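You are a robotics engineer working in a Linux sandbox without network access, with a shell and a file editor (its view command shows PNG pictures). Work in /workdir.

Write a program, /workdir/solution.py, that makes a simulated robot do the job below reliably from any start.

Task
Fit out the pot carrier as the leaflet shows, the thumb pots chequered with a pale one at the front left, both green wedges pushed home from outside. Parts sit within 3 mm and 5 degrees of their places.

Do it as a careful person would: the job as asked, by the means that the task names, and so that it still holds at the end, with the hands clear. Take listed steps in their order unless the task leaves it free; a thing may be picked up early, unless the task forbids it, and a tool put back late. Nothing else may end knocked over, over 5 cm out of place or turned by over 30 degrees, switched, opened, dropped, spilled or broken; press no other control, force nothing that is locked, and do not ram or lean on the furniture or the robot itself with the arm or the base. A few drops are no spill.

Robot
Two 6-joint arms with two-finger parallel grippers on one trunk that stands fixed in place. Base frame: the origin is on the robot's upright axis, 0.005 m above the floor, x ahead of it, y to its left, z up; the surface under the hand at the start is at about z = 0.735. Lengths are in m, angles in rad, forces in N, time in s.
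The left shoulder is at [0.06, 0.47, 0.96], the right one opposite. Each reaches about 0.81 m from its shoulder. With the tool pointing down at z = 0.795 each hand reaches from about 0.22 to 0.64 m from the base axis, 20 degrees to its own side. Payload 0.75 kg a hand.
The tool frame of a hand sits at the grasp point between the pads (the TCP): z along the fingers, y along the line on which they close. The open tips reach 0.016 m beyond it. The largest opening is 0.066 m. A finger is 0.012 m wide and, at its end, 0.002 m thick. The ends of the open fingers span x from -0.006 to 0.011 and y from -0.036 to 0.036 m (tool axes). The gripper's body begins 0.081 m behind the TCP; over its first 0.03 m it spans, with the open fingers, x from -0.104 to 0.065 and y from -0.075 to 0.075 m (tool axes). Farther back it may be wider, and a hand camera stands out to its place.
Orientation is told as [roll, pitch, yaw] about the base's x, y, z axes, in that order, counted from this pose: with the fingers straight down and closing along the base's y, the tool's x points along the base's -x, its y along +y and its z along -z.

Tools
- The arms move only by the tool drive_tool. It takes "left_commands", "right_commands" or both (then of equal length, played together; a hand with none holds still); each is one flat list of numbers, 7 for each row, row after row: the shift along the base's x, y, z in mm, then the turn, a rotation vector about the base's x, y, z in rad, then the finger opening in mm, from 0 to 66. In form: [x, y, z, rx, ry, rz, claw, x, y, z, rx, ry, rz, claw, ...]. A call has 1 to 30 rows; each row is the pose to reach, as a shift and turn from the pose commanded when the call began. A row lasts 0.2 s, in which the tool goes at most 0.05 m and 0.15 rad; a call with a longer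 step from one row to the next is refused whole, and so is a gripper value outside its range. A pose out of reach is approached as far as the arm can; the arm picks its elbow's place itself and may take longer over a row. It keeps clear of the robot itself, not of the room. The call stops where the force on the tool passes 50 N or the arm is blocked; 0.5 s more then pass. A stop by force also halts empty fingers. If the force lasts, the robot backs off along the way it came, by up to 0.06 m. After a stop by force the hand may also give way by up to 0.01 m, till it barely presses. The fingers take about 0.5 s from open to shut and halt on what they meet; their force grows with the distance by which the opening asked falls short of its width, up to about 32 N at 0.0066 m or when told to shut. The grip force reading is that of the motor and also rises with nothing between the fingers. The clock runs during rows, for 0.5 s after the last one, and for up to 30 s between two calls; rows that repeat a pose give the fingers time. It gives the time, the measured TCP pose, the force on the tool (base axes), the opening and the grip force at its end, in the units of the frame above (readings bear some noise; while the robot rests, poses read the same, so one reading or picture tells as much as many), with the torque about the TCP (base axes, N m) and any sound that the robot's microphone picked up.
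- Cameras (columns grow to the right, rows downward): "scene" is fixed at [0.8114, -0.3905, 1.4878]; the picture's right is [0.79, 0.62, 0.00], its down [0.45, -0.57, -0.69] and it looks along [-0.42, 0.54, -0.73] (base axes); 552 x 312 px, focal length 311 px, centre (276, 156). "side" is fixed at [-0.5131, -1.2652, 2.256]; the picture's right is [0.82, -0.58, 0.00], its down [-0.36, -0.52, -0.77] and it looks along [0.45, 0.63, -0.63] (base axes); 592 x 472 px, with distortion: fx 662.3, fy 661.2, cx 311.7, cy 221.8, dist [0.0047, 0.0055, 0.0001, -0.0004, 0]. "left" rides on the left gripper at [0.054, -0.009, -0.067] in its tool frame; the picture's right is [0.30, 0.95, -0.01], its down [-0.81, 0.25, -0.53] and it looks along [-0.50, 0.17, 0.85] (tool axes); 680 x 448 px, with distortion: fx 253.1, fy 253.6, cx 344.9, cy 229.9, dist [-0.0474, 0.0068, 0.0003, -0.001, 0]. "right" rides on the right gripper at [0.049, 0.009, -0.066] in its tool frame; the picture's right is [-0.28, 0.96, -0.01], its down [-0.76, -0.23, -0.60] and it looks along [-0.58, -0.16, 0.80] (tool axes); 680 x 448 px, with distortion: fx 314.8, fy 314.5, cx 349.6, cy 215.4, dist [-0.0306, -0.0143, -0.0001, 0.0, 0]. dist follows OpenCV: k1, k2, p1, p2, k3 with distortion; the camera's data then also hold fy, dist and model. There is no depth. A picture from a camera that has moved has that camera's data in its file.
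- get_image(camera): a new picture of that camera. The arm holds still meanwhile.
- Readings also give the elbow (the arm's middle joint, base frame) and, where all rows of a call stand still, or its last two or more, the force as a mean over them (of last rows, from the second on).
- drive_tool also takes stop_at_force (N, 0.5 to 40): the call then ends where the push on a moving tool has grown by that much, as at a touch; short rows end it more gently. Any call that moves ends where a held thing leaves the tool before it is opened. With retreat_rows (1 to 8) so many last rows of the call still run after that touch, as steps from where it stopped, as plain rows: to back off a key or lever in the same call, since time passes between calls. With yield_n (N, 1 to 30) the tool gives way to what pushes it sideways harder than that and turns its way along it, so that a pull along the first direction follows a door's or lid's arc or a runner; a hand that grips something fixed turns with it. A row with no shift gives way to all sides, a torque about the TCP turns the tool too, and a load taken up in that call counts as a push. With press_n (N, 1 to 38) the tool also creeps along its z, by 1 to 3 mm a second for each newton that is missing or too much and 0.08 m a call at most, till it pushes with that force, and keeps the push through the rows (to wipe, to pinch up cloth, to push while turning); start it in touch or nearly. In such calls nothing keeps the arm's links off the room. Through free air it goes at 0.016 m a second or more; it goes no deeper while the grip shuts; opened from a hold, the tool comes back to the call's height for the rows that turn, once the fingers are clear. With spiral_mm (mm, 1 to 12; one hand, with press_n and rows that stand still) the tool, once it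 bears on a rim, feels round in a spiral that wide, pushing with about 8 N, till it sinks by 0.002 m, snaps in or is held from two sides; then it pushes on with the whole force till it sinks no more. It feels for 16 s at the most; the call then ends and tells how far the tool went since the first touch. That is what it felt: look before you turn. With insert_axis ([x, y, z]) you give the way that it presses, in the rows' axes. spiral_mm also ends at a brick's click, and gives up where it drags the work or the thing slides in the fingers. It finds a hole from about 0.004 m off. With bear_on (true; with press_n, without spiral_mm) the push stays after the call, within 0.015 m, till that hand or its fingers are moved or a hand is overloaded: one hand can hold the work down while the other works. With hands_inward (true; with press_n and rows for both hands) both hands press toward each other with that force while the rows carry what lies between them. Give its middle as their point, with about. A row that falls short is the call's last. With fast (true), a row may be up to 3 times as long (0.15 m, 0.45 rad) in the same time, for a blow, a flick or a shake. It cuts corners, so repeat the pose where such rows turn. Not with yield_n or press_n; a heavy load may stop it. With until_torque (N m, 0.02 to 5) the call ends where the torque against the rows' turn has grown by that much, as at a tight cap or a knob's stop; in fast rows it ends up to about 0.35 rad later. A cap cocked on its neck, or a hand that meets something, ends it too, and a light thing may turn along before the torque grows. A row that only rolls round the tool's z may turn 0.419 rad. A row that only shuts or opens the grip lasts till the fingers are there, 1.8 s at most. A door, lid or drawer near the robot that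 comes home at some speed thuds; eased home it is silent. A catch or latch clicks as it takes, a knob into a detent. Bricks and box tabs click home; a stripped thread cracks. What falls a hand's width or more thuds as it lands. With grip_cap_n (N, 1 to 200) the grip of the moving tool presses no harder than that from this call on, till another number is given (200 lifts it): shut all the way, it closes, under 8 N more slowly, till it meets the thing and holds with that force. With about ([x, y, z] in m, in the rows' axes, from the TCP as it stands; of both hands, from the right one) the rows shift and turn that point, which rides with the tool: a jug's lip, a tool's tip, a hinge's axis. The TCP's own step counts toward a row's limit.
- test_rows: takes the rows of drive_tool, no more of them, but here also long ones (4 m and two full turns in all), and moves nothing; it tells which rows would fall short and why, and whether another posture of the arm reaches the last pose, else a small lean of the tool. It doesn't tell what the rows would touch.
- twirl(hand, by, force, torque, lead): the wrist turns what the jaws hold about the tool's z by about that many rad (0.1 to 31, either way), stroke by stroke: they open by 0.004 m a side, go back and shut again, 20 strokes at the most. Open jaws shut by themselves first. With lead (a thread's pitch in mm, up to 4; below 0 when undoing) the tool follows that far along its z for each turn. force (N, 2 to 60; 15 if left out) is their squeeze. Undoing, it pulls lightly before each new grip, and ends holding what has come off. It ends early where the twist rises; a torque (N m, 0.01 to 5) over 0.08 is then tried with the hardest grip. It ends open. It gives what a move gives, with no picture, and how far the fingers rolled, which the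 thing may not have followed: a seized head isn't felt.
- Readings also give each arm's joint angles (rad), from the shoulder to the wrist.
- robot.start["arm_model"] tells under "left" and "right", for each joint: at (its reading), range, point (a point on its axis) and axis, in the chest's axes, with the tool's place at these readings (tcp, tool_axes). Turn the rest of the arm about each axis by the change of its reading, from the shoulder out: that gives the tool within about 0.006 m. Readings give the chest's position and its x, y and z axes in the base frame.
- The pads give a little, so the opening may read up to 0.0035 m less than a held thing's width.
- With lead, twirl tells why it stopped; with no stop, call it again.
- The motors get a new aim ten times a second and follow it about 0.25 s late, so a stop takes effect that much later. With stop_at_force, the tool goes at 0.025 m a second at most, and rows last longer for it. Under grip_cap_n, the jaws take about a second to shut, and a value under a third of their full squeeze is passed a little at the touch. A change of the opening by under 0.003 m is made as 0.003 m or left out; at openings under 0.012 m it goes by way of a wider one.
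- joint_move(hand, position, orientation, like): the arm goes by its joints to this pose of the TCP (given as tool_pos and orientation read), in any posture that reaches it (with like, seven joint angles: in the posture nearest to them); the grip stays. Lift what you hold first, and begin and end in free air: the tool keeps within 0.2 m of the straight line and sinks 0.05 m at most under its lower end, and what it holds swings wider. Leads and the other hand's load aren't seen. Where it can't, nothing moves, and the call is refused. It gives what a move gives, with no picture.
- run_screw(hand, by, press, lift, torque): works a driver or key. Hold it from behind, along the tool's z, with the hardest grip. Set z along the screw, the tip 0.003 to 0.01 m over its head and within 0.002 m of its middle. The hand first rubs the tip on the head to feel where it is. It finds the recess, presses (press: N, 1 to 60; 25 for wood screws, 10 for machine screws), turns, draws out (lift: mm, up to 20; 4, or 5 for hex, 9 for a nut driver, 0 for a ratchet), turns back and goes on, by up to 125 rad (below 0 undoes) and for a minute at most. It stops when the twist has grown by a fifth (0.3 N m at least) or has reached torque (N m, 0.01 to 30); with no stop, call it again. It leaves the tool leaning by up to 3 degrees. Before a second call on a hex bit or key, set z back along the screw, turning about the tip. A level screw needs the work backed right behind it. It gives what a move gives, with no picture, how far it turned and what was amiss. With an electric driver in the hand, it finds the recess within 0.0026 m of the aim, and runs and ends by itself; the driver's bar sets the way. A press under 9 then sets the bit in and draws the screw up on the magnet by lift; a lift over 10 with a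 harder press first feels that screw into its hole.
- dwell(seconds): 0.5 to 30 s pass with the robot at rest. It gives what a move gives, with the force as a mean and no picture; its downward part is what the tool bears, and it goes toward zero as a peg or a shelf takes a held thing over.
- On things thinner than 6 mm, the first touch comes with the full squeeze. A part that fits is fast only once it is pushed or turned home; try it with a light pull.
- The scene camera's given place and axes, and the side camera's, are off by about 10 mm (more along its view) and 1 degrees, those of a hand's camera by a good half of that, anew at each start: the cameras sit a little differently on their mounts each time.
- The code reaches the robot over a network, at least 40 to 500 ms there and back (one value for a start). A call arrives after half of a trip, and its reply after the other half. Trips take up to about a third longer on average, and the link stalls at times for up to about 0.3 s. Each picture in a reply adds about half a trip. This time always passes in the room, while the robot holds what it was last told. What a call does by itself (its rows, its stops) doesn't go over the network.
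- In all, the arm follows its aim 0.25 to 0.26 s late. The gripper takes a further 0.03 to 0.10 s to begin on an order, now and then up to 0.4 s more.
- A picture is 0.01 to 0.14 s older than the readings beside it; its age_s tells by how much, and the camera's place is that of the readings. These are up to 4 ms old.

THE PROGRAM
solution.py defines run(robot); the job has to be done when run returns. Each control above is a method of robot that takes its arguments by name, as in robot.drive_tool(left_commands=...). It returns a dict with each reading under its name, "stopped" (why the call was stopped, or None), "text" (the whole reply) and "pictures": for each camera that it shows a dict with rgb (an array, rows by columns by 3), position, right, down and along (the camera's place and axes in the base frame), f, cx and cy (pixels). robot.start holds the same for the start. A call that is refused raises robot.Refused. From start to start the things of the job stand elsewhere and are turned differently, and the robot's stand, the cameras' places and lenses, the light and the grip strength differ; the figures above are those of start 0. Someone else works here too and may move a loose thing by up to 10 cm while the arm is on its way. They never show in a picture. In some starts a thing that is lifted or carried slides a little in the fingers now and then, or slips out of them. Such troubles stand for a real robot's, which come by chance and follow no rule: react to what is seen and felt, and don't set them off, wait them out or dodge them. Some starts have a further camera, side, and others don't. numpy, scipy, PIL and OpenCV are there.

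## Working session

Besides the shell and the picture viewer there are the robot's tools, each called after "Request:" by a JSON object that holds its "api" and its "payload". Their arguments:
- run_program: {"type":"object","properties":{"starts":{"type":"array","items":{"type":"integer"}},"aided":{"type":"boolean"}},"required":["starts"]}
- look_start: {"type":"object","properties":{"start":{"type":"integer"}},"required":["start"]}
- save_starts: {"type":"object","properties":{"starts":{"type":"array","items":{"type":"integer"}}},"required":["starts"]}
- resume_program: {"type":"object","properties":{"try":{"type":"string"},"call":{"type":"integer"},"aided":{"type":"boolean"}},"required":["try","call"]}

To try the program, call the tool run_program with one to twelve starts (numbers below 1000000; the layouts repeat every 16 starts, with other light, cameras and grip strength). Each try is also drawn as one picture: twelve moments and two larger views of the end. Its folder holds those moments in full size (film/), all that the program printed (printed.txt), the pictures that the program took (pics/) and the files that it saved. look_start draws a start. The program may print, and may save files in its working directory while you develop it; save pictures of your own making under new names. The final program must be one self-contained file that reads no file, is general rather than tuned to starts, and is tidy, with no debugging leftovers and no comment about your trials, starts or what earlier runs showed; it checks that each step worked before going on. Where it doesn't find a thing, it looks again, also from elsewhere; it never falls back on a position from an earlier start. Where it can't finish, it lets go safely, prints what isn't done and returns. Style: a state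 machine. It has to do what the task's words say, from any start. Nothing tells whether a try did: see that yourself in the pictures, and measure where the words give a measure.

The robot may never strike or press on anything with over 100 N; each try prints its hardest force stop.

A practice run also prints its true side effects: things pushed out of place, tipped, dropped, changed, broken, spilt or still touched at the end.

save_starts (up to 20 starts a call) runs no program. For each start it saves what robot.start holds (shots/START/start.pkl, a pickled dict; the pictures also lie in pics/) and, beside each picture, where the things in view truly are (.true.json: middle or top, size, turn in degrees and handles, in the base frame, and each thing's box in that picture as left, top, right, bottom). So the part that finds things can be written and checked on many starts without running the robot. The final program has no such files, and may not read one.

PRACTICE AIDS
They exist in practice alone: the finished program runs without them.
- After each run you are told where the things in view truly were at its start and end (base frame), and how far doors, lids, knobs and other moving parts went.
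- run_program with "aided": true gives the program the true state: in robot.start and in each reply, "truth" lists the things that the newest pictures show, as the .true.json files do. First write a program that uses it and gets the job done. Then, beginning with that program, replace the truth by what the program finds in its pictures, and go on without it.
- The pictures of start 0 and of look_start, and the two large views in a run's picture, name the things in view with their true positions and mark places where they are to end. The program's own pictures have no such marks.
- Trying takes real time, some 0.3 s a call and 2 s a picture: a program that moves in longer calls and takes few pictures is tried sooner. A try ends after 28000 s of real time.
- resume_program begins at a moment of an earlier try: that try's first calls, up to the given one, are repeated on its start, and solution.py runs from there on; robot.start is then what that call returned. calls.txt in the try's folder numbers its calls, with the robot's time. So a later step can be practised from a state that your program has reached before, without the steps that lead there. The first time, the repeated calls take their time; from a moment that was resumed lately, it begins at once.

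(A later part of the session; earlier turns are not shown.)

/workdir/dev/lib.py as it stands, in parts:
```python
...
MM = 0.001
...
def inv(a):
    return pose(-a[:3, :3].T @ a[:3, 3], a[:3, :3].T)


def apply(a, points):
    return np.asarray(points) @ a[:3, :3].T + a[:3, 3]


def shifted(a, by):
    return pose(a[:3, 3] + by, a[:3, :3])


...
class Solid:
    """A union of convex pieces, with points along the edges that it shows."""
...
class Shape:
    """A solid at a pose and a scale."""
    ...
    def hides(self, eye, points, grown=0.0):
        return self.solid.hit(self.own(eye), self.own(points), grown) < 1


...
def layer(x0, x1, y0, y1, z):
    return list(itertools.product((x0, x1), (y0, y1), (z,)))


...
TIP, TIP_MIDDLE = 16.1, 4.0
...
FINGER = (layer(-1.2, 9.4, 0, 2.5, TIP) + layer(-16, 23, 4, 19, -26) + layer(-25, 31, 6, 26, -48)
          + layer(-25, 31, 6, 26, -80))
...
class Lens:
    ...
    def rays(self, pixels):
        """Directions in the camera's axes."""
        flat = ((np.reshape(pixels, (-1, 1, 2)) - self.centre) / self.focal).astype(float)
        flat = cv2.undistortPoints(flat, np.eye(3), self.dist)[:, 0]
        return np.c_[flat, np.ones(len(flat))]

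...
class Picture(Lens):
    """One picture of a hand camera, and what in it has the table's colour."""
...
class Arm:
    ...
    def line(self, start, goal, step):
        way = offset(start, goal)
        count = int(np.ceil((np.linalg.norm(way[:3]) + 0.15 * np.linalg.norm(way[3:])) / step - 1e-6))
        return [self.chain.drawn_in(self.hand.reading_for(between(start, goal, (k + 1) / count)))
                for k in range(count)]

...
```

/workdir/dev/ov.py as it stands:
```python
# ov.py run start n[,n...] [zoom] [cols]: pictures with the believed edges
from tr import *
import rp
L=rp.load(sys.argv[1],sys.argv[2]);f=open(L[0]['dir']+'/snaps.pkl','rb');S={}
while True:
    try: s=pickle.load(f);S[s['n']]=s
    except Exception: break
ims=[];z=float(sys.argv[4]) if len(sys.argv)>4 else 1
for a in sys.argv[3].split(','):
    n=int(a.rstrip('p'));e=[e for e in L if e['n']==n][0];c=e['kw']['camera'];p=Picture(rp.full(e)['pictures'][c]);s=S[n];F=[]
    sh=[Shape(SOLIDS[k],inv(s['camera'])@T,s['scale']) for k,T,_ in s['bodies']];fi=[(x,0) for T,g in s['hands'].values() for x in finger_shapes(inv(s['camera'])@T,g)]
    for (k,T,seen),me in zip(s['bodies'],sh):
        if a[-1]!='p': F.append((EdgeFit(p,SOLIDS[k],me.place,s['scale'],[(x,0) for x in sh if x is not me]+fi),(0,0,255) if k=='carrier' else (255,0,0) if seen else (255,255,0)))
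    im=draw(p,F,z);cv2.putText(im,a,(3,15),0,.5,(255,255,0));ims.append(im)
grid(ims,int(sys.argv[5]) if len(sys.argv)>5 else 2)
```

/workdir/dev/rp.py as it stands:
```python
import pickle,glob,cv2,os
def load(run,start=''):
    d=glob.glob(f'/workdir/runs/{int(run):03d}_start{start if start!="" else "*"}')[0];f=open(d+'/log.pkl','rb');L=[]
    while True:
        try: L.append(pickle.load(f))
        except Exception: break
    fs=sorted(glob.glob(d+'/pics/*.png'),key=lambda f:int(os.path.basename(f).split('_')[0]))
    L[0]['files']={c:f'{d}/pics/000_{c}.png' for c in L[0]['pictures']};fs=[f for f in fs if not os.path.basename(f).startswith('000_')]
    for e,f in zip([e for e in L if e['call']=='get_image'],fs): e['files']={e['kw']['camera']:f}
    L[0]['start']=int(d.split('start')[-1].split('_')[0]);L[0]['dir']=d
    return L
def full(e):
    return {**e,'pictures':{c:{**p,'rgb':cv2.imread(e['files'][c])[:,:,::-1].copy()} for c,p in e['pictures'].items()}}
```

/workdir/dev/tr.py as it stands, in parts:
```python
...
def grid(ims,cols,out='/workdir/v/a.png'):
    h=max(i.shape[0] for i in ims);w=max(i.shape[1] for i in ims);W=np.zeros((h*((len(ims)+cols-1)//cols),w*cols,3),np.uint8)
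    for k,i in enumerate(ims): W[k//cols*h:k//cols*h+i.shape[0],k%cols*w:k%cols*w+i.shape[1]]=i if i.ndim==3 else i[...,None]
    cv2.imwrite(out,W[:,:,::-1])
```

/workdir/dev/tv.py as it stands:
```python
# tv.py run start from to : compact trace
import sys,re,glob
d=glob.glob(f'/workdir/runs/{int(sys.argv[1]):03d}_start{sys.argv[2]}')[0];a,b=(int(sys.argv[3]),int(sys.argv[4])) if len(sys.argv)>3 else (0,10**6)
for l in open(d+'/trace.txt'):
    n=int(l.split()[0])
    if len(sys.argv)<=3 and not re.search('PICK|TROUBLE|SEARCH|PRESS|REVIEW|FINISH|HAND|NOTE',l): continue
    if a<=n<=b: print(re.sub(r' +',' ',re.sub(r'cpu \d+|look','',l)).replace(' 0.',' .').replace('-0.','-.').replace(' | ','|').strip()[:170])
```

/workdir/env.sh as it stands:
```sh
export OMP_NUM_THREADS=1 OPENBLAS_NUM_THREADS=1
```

View /workdir/v/a.png

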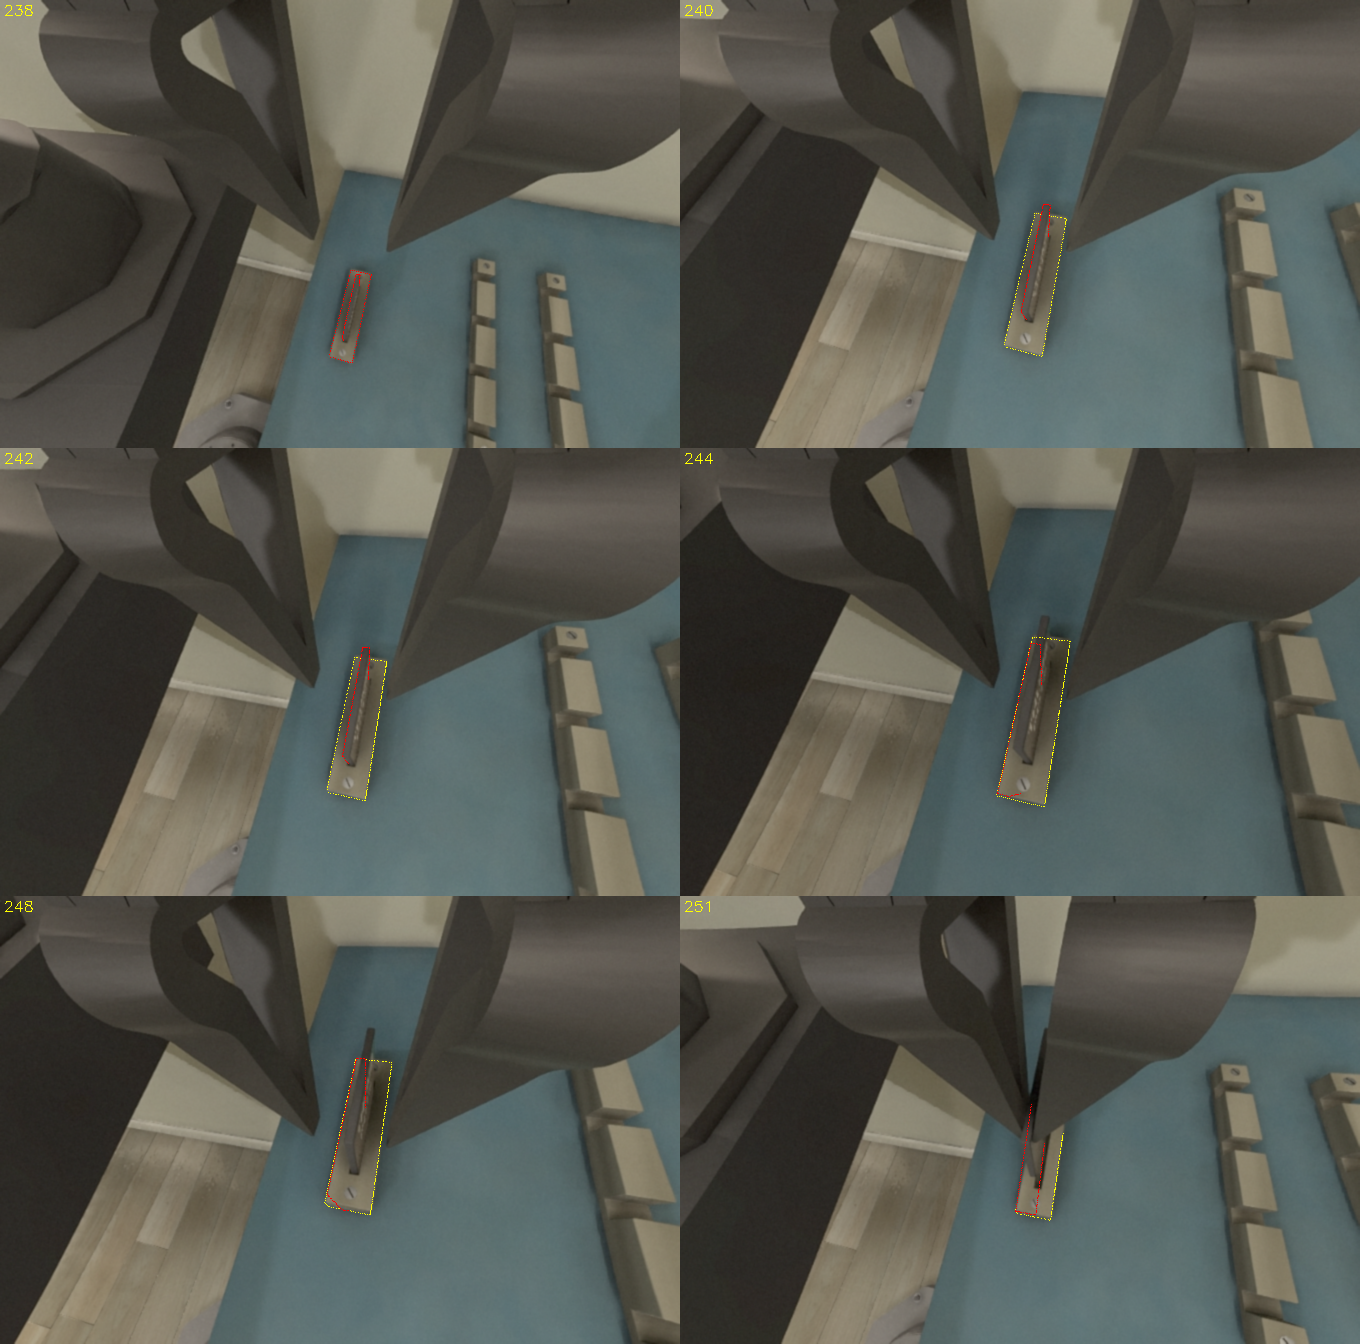

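```bash
cd /workdir && . env.sh && cd dev && python3 tv.py 8 15 140 232 | grep -v ' r ca' | sed 's/ca0.[0-9]*\/[0-9]* //; s/gap [0-9.]* //' | cut -c1-120
```

```text
140 l sh0.96/420 [-1.0 -2.0 31.3|-.6 -1.5 -.8] in[0.7 1.0 4.2|-4.5 .1 -3.4] car 464.0 136.8 -94.9
143 l sh0.88/420 [-.4 .7 33.7|-4.6 -.6 -.2] in[-1.9 1.1 2.6|-4.5 -.1 -3.4] car 464.2 136.9 -94.8
146 l sh0.97/420 [2.1 -1.3 32.3|-5.2 -1.0 -.5] in[0.3 1.0 4.6|-4.5 .7 -3.5] car 464.2 136.9 -94.8
149 l sh0.98/420 [-2.0 -1.5 30.1|-2.9 -1.3 -.8] in[-2.4 1.1 2.8|-4.5 .5 -3.5] car 464.2 136.9 -94.9
152 l sh0.95/420 [3.3 -.7 34.2|-5.1 -1.3 -.7] in[0.5 1.1 4.6|-4.5 .6 -3.5] car 464.1 136.9 -94.9
153 feed
155 l sh0.93/420 [1.3 -.4 27.1|-4.9 -1.4 -.4] in[0.0 1.1 4.5|-4.5 1.0 -3.5] car 464.2 136.8 -94.9
158 l sh0.96/318 [1.2 -1.2 19.4|-3.8 -1.1 -.4] in[0.2 .8 4.3|-3.4 .8 -2.9] car 464.1 136.9 -94.8
161 l sh0.92/402 [-.2 .1 9.0|-.7 .3 -.4] in[0.4 -.1 1.0|.8 -.2 -.5] car 462.6 136.9 -94.4
164 l sh1.00/294 [-2.0 -2.2 -3.1|-5.7 -1.5 .1] in[-3.0 1.0 3.0|-3.6 1.8 -3.5] car 462.1 136.7 -94.4
165 RELEASE
168 CHECK
169 l sh1.00/420 [-.3 -1.5 -.3|-4.2 -.1 .0] car 461.6 136.6 -94.3
173 l sh1.00/242 [0.4 1.0 -.1|6.2 .2 -.0] car 460.9 136.3 -94.3
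175 l sh0.92/296 [-.2 -.6 -.4|-.2 .0 -.0] car 460.8 136.3 -94.3
175 CHOOSE
175 PICK right short divider -> right short divider left at [0.572 .123 .741] x 20 tilt 30 slack 0 open 33
178 l sh1.00/249 tool[81.2 -.8 -140.3|1.0 -2.0 .0]
180 l sh0.83/420 tool[12.6 2.2 -25.1|.1 -.3 -.5]
182 l sh0.86/420 tool[13.2 .3 -24.7|.3 -.2 -.2]
184 l sh0.94/420 tool[-.4 .5 .5|.0 -.0 -.3]
187 l sh0.95/420 [-111.9 -52.3 32.4|-.2 .7 -88.0] in[0.2 .0 -.6|.6 .0 -.2] gap 6.2
187 CARRY
190 l sh0.92/420 [-.6 1.8 169.7|-.9 -.9 1.1] in[-.3 .2 1.2|1.0 1.0 -.3] car 460.8 136.3 -94.3
194 l sh0.92/420 [2.2 .3 52.0|1.1 -.8 -.4] in[0.1 -.0 -.8|1.0 -.0 -.2] car 460.7 136.2 -94.3
195 FIT
197 l sh0.86/420 [4.6 5.6 34.4|5.1 2.2 -.6] in[-5.3 1.4 1.1|-4.5 1.5 -3.6] car 460.3 136.1 -94.2
200 l sh0.88/404 [-3.0 4.4 38.3|-1.5 2.5 -1.0] in[0.1 .4 2.0|1.3 .5 -.3] car 460.3 135.9 -94.3
203 l sh0.86/409 [-2.7 3.7 37.7|-.6 2.1 -1.0] in[-.1 .2 1.0|1.1 .5 -.3] car 459.9 135.7 -94.2
206 l sh0.86/420 [-2.3 4.0 36.9|-.3 2.4 -1.0] in[-.3 .3 1.4|1.2 .9 -.4] car 459.6 135.7 -94.2
209 l sh0.91/420 [-1.1 1.9 36.7|.1 1.0 -.7] in[0.2 .0 -.6|1.0 -.3 -.2] car 458.2 134.5 -94.5
210 feed
212 l sh0.88/420 [0.5 -.4 28.9|-.2 .1 -.2] in[0.2 -.0 -.8|1.0 -.2 -.2] car 458.2 134.6 -94.5
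215 l sh0.89/420 [0.5 -.5 20.3|-.2 -.0 -.0] in[0.2 -.0 -.9|.9 -.2 -.3] car 458.0 134.7 -94.6
218 l sh0.95/420 [-1.1 1.3 5.6|6.2 1.1 .2] in[-.2 1.2 2.6|-4.5 1.1 -3.6] car 457.8 134.9 -94.6
221 l sh0.97/295 [0.0 1.2 2.5|1.3 1.3 .2] in[-.5 .8 .4|-6.8 1.6 -3.2] car 457.8 134.5 -94.5
222 rock
224 l sh0.99/420 [-.5 1.4 -.1|3.1 -.0 .0] in[0.2 .7 -1.0|-4.6 -1.1 -3.4] car 457.8 134.3 -94.3
227 l sh0.96/420 [-1.0 1.4 -.7|2.9 .4 .1] in[0.1 .8 .0|-4.8 .0 -3.1] car 457.7 134.2 -94.1
228 RELEASE
231 CHECK
232 l sh0.99/420 [-.4 -.1 .1|1.7 -.1 .0] car 457.6 134.2 -94.0
```

```bash
cd /workdir && . env.sh && cd dev && python3 ov.py 8 15 200,201,140p,141p 1 2 && python3 - <<'E'
import rp,numpy as np
np.set_printoptions(suppress=True,precision=3,linewidth=200)
L=rp.load(8,15)
for e in L:
    if 188<=e['n']<=226 and e['call']=='drive_tool': print(e['n'],np.array(e['left_joint angles']),e['left_wrist_force'],e['stopped'],'reach' in e['text'])
E
```

```text
188 [ 0.693  0.616  0.     1.093  0.026  1.222 -0.349] [7.2, -4.6, -0.1] None False
189 [ 0.942  0.447  0.     1.384 -0.408  1.061 -2.08 ] [1.9, -0.9, -0.1] None False
191 [ 0.942  0.447  0.     1.384 -0.408  1.061 -2.08 ] [1.5, -0.9, -1.0] None True
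193 [ 0.937  0.585  0.     1.595 -0.564  0.707 -1.862] [-0.2, 0.0, 1.9] None False
196 [ 0.96   0.635  0.     1.571 -0.642  0.726 -1.798] [-3.0, 3.7, 1.6] None False
199 [ 0.96   0.63   0.     1.58  -0.674  0.71  -1.778] [3.9, -4.9, -2.2] None False
202 [ 0.953  0.628  0.     1.587 -0.663  0.695 -1.784] [2.7, -3.8, -2.5] None False
205 [ 0.951  0.627  0.     1.592 -0.66   0.686 -1.784] [3.2, -5.0, -2.7] None False
208 [ 0.949  0.625  0.     1.599 -0.66   0.679 -1.772] [3.0, -3.9, -2.2] None False
211 [ 0.946  0.639  0.     1.599 -0.648  0.679 -1.775] [-2.0, 3.5, 1.8] None False
214 [ 0.946  0.656  0.     1.599 -0.658  0.667 -1.759] [-1.2, 2.6, 2.2] None False
217 [ 0.946  0.681  0.     1.6   -0.679  0.648 -1.735] [-0.7, 1.2, 2.1] None False
220 [ 0.977  0.75   0.     1.478 -0.661  0.82  -1.77 ] [-4.3, 5.4, 6.5] None False
223 [ 0.969  0.728  0.     1.548 -0.719  0.714 -1.698] [0.1, 0.2, -1.0] None False
226 [ 0.965  0.733  0.     1.532 -0.691  0.73  -1.724] [-1.7, 3.4, 3.5] None False
```

View /workdir/v/a.png

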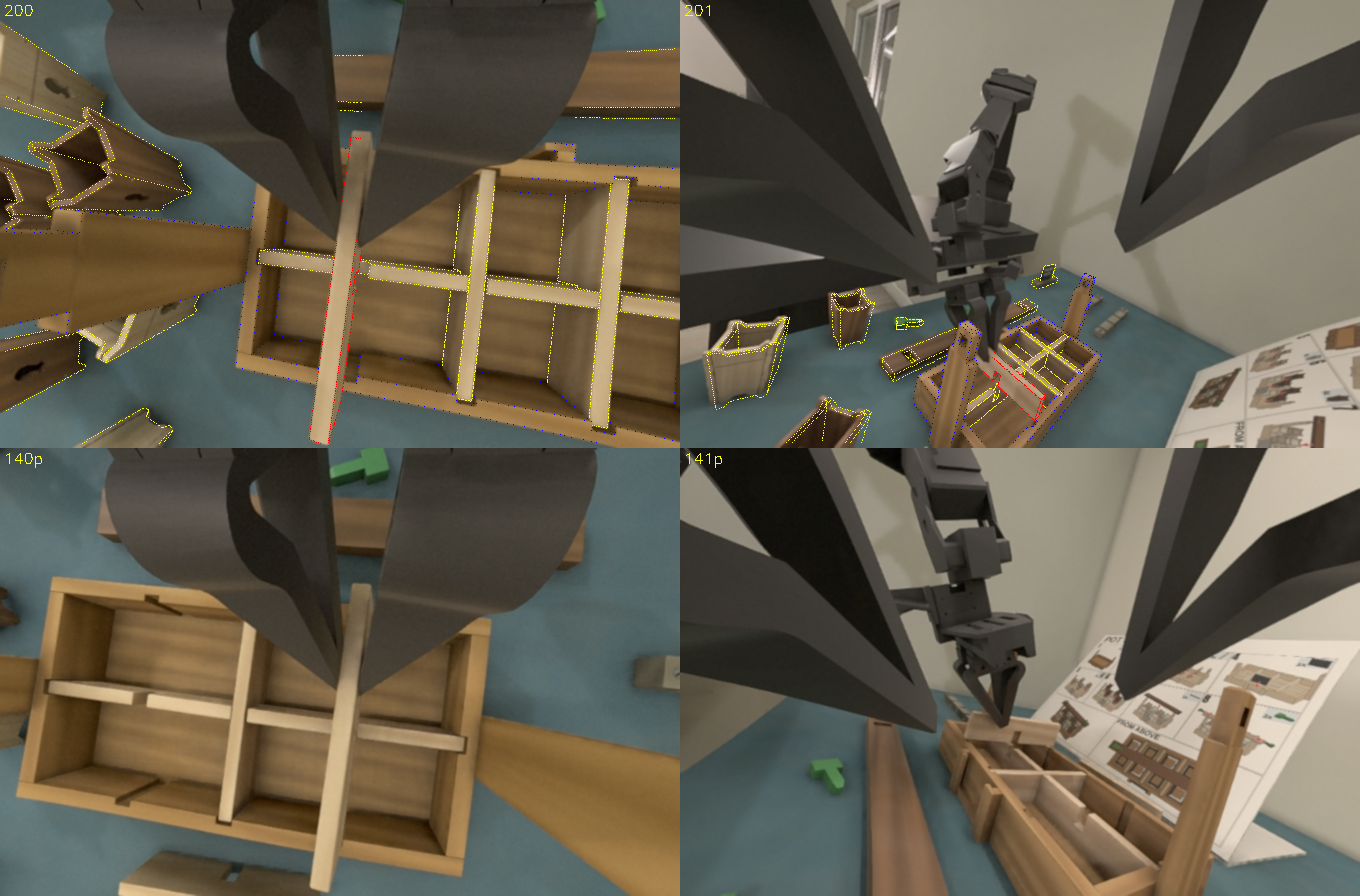

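```bash
cd /workdir && . env.sh && cd dev && python3 - <<'E'
from tr import *
import rp
L=rp.load(8,15);f=open(L[0]['dir']+'/snaps.pkl','rb');S={}
while True:
    try: s=pickle.load(f);S[s['n']]=s
    except Exception: break
for n in (140,152,158,161,164,194,197,200,203,206,209,212,215,218,221,224,227):
    s=S[n];C=[b[1] for b in s['bodies'] if b[0]=='carrier'][0];T=s['hands']['left'][0]
    sg=1 if n>170 else -1
    P=np.array([[sg*129.5,y,z] for y,z in((-10,154.4),(10,154.4))])*MM*s['scale']
    print(n,(apply(inv(T)@C,P)/MM).round(0).ravel())
for e in L:
    if e['n'] in(196,199,202,205,208,211,214,217,220,223): print(e['n'],np.round(e['kw']['left_commands'][-7:],3), np.round(e['left_tool_pos'],4),e['left_orientation'])
E
```

```text
140 [ 55. -71. -46.  71. -71. -36.]
152 [ 52. -62. -50.  68. -63. -41.]
158 [ 60. -64. -62.  77. -64. -53.]
161 [ 67. -60. -76.  83. -61. -67.]
164 [ 71. -62. -84.  87. -62. -74.]
194 [ 47.  64. -36.  63.  64. -27.]
197 [ 56.  58. -49.  72.  57. -40.]
200 [ 55.  58. -48.  71.  57. -38.]
203 [ 54.  59. -49.  70.  59. -39.]
206 [ 55.  60. -49.  70.  59. -39.]
209 [ 55.  62. -50.  71.  62. -40.]
212 [ 59.  64. -57.  75.  63. -48.]
215 [ 63.  64. -65.  79.  64. -55.]
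218 [ 69.  64. -75.  85.  64. -66.]
221 [ 72.  50. -87.  88.  50. -77.]
224 [ 75.  57. -85.  91.  57. -75.]
227 [ 74.  56. -86.  90.  56. -77.]
196 [ 2.712 -7.395 -9.093  0.036 -0.039  0.002  0.   ] [0.4263 0.0858 0.8145] [-0.024, 0.511, 3.075]
199 [ 3.653  0.648 14.482 -0.026 -0.031 -0.009  0.   ] [0.4287 0.0856 0.8162] [-0.021, 0.532, 3.068]
202 [-0.126  0.369 -1.514 -0.013  0.012  0.003  0.   ] [0.4294 0.0862 0.815 ] [-0.005, 0.525, 3.079]
205 [-0.403  0.779 -0.87  -0.006  0.001  0.003  0.   ] [0.4289 0.0861 0.8146] [0.002, 0.523, 3.081]
208 [-0.468  1.021 -0.93  -0.003  0.001  0.001  0.   ] [0.4285 0.0879 0.813 ] [0.009, 0.522, 3.093]
211 [ -2.053   3.18  -20.702   0.025   0.031   0.012   0.   ] [0.4269 0.09   0.8056] [0.002, 0.506, 3.096]
214 [-0.405 -0.449 -8.96  -0.002 -0.    -0.001  0.   ] [0.427  0.0901 0.7971] [0.002, 0.504, 3.098]
217 [ -1.176   0.382 -13.177   0.002   0.001  -0.002   0.   ] [0.4266 0.0904 0.7851] [0.0, 0.503, 3.096]
220 [-0.652 -0.658 -8.171  0.145  0.013  0.017  0.   ] [0.4268 0.0865 0.7807] [-0.133, 0.49, 3.066]
223 [ 3.027 -2.834  8.945 -0.096 -0.041 -0.006  0.   ] [0.428  0.0874 0.777 ] [-0.063, 0.522, 3.082]
```

```bash
cd /workdir && . env.sh && cd dev && cat tr.py && cat > t_mask.py <<'E'
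from tr import *
import rp
def snaps(L):
    f=open(L[0]['dir']+'/snaps.pkl','rb');S={}
    while True:
        try: s=pickle.load(f);S[s['n']]=s
        except Exception: return S
L=rp.load(8,15);S=snaps(L)
NEW=[layer(-0.9,9.4,0,2,TIP)+layer(-15.4,22.9,4,19,-26),layer(-15.4,22.9,4,19,-26)+layer(-24,30,8,26,-48)+layer(-24,30,12,26,-80)]
ims=[]
for n in (200,201):
    e=[e for e in L if e['n']==n][0];c=e['kw']['camera'];p=Picture(rp.full(e)['pictures'][c]);s=S[n];T,g=s['hands'][c]
    im=np.clip(rp.full(e)['pictures'][c]['rgb'].astype(float)*1.7,0,255).astype(np.uint8)[:,:,::-1].copy()
    for pieces,col in (([FINGER],(0,0,255)),(NEW,(0,255,0))):
      for side in (1,-1):
        sh=Shape(Solid([np.array(q)*(1,side,1) for q in pieces],4),inv(s['camera'])@shifted(T,T[:3,1]*side*g/2))
        px=np.stack(np.meshgrid(np.arange(680),np.arange(448)),-1).reshape(-1,2)
        m=sh.hides(np.zeros(3),p.rays(px),0.6*MM if col[2] else 0.3*MM).reshape(448,680).astype(np.uint8)
        cv2.drawContours(im,cv2.findContours(m,0,1)[0],-1,col,1)
    ims.append(im)
cv2.imwrite('/workdir/v/a.png',np.hstack(ims)[:320])
E
python3 t_mask.py
```

```text
# truth helpers + overlay drawing (import after lib)
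import json,glob,sys,pickle,time
sys.path.insert(0,'/workdir/dev')
from lib import *
np.set_printoptions(suppress=True,linewidth=220)
KIND={'pot carrier':'carrier','black sign':'sign','carrier handle':'handle','locking wedge':'wedge','pale thumb pot':'pot','dark thumb pot':'pot','long divider':'long divider','short divider':'short divider'}
def truth_list(items):
    out=[];sc=[t['size'][0]/.3352 for t in items if t['name']=='carrier handle'];sc=sc[0] if sc else .965
    for t in items:
        if t['name'] not in KIND: continue
        k=KIND[t['name']];T=flat_pose(*t['centre'],t['yaw']*DEG)@pose(-SOLIDS[k].middle*sc)
        if not any(k==o[0] and np.linalg.norm(o[1][:3,3]-T[:3,3])<.004 for o in out): out.append((k,T,t['name']))
    return out,sc
def truth(start):
    items=[]
    for f in glob.glob(f'/workdir/shots/{start%16}/pics/*.true.json'):
        j=json.load(open(f));items+=j if isinstance(j,list) else j.get('things',j.get('truth'))
    return truth_list(items)
def draw(p,fits,z=1):
    im=cv2.resize(((p.colour/255)**.75*255).astype(np.uint8),None,fx=z,fy=z,interpolation=cv2.INTER_CUBIC)
    for f,c in fits:
        ch=f._visible(f.step)
        if len(ch):
            for u in f._placed(f.step,ch)[3]: cv2.circle(im,tuple(int(round(x)) for x in (u+.5)*z-.5),0 if z<2 else 1,c,-1)
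    return im[::-1,::-1].copy()
def grid(ims,cols,out='/workdir/v/a.png'):
    h=max(i.shape[0] for i in ims);w=max(i.shape[1] for i in ims);W=np.zeros((h*((len(ims)+cols-1)//cols),w*cols,3),np.uint8)
    for k,i in enumerate(ims): W[k//cols*h:k//cols*h+i.shape[0],k%cols*w:k%cols*w+i.shape[1]]=i if i.ndim==3 else i[...,None]
    cv2.imwrite(out,W[:,:,::-1])
```

View /workdir/v/a.png

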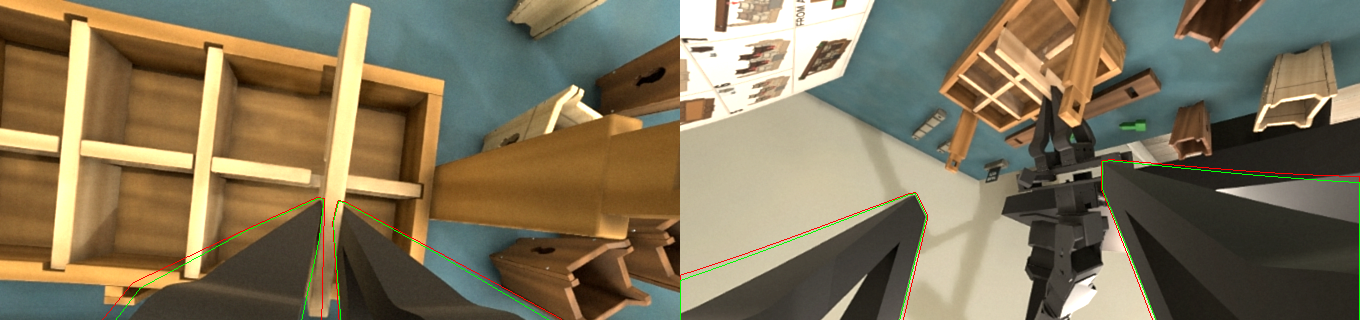

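```bash
cd /workdir && . env.sh && cd dev && cat t_scenes.py t_plan.py && ls /tmp/scene*.pkl && python3 - <<'E'
from tr import *
ims=[]
for n in (1,2,3,4,5,6,7,8,10,11,13,14):
    try: o=pickle.load(open(f'/tmp/scene{n}.pkl','rb'))
    except Exception as e: print(n,e);continue
    sc=o[0] if isinstance(o,tuple) else o
    g=sc.ground;im=np.dstack([np.uint8(255-g.height/0.26*255)]*3);im=cv2.resize(im,None,fx=3,fy=3,interpolation=0)
    w=g.wall;pt=lambda x:(int(((-w[3]-w[0]*x)/w[1]+.6)*300),int(x*300))
    cv2.line(im,pt(0),pt(1),(255,0,0));cv2.putText(im,str(n),(3,15),0,.5,(255,0,0));ims.append(im[30:270,60:420]);print(n,w.round(3))
grid(ims,4)
E
```

```text
# builds scenes from survey pictures and pickles them
from t_find import *
for run,s in SETS:
    if s in (4,9,12) or (sys.argv[1:] and str(s) not in sys.argv[1:]): continue
    sc,P=pictures(run,s);find_carrier(sc,P)
    for k,n in COUNTS.items():
        for b in find_parts(sc,P,k.replace('sign','sign in stand'),n,[(np.eye(3),PERIODS.get(k,np.pi))]):
            if k=='sign': b.kind='stand';sc.add('sign',shifted(b.place,UP*.004),AT_REST['sign'])
    sc.ground=Ground(.57)
    for p in P: sc.recall(p);sc.ground.take_in(p,sc.table_z)
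    sc.ground.find_wall()
    for x in sc.shapes(): sc.ground.account_for(x)
    print(s,len(sc.bodies),sc.ground.wall.round(3));pickle.dump(sc,open(f'/tmp/scene{s}.pkl','wb'))
from tr import *
def scene_for(s):
    import os
    if os.path.exists(f'/tmp/scene{s}.pkl'): return pickle.load(open(f'/tmp/scene{s}.pkl','rb'))
    sc=Scene(pickle.load(open(f'/workdir/shots/{s}/start.pkl','rb')));TL,sc.scale=truth(s);sc.table.local[2,3]=[t for t in TL if t[0]=='carrier'][0][1][2,3]
    for k,T,n in TL:
        if T[2,3]<sc.table_z+.002: T[2,3]=sc.table_z
        sc.add(k,T,doubt(1,1)).shades=[float(n[0]=='p')]
    g=sc.ground;g.wall[3]=-.64;g.height[(g.spots[...,0]>.2)&(g.spots[...,1]<.64)&(g.spots[...,1]>-.3)]=0
    return sc
if __name__=='__main__':
  for s in map(int,sys.argv[1:]):
    sc=scene_for(s);C=sc.of_kind('carrier')[0];t=time.time();o='';sh=[np.median(b.shades) for b in sc.of_kind('pot')];mid=(max(sh)+min(sh))/2
    for seat in leaflet_steps(C):
        parts=[b for b in sc.of_kind(seat.kind) if b.parent is not C and (seat.pale is None or seat.pale==(np.median(b.shades)>mid))]
        o+=' '+seat.kind[:2]+':'
        if not parts: parts=[sc.add(seat.kind,flat_pose(.26,.3,sc.table_z,0),doubt(1,1))];o+='?'
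        for k in range(3):
            c,m=plan_move(sc,parts,seat)
            if m is None: o+='NONE(%d)'%len(Planner(sc,parts[0]).picks);sc.put(parts[0],C,seat.places(sc.scale)[0],doubt(1,1));break
            o+='%s%.0f/%.0f%s'%(m.hand.name[0].upper(),c,np.arccos(-m.grip.local[2,2])/DEG,'s%.0f'%abs(m.slack/DEG) if m.slack else '')
            sc.put(m.part,m.seat.parent,m.seat.places(sc.scale)[m.twin],doubt(1,1))
            if m.seat is seat: break
            o+='>'
    print('#',s,'%.0fs'%(time.time()-t),o,flush=True)
/tmp/scene1.pkl
/tmp/scene10.pkl
/tmp/scene11.pkl
/tmp/scene13.pkl
/tmp/scene14.pkl
/tmp/scene15.pkl
/tmp/scene2.pkl
/tmp/scene3.pkl
/tmp/scene5.pkl
/tmp/scene6.pkl
/tmp/scene7.pkl
/tmp/scene8.pkl
1 [ 0.1    0.995  0.    -0.707]
2 [ 0.11   0.994  0.    -0.737]
3 [ 0.1    0.995  0.    -0.711]
4 [Errno 2] No such file or directory: '/tmp/scene4.pkl'
5 [ 0.1    0.995  0.    -0.651]
6 [ 0.     1.     0.    -0.615]
7 [ 0.     1.     0.    -0.635]
8 [ 0.     1.     0.    -0.635]
10 [ 0.     1.     0.    -0.625]
11 [-0.117  0.993  0.    -0.667]
13 [ 0.055  0.998  0.    -0.694]
14 [-0.     1.     0.    -0.715]
```

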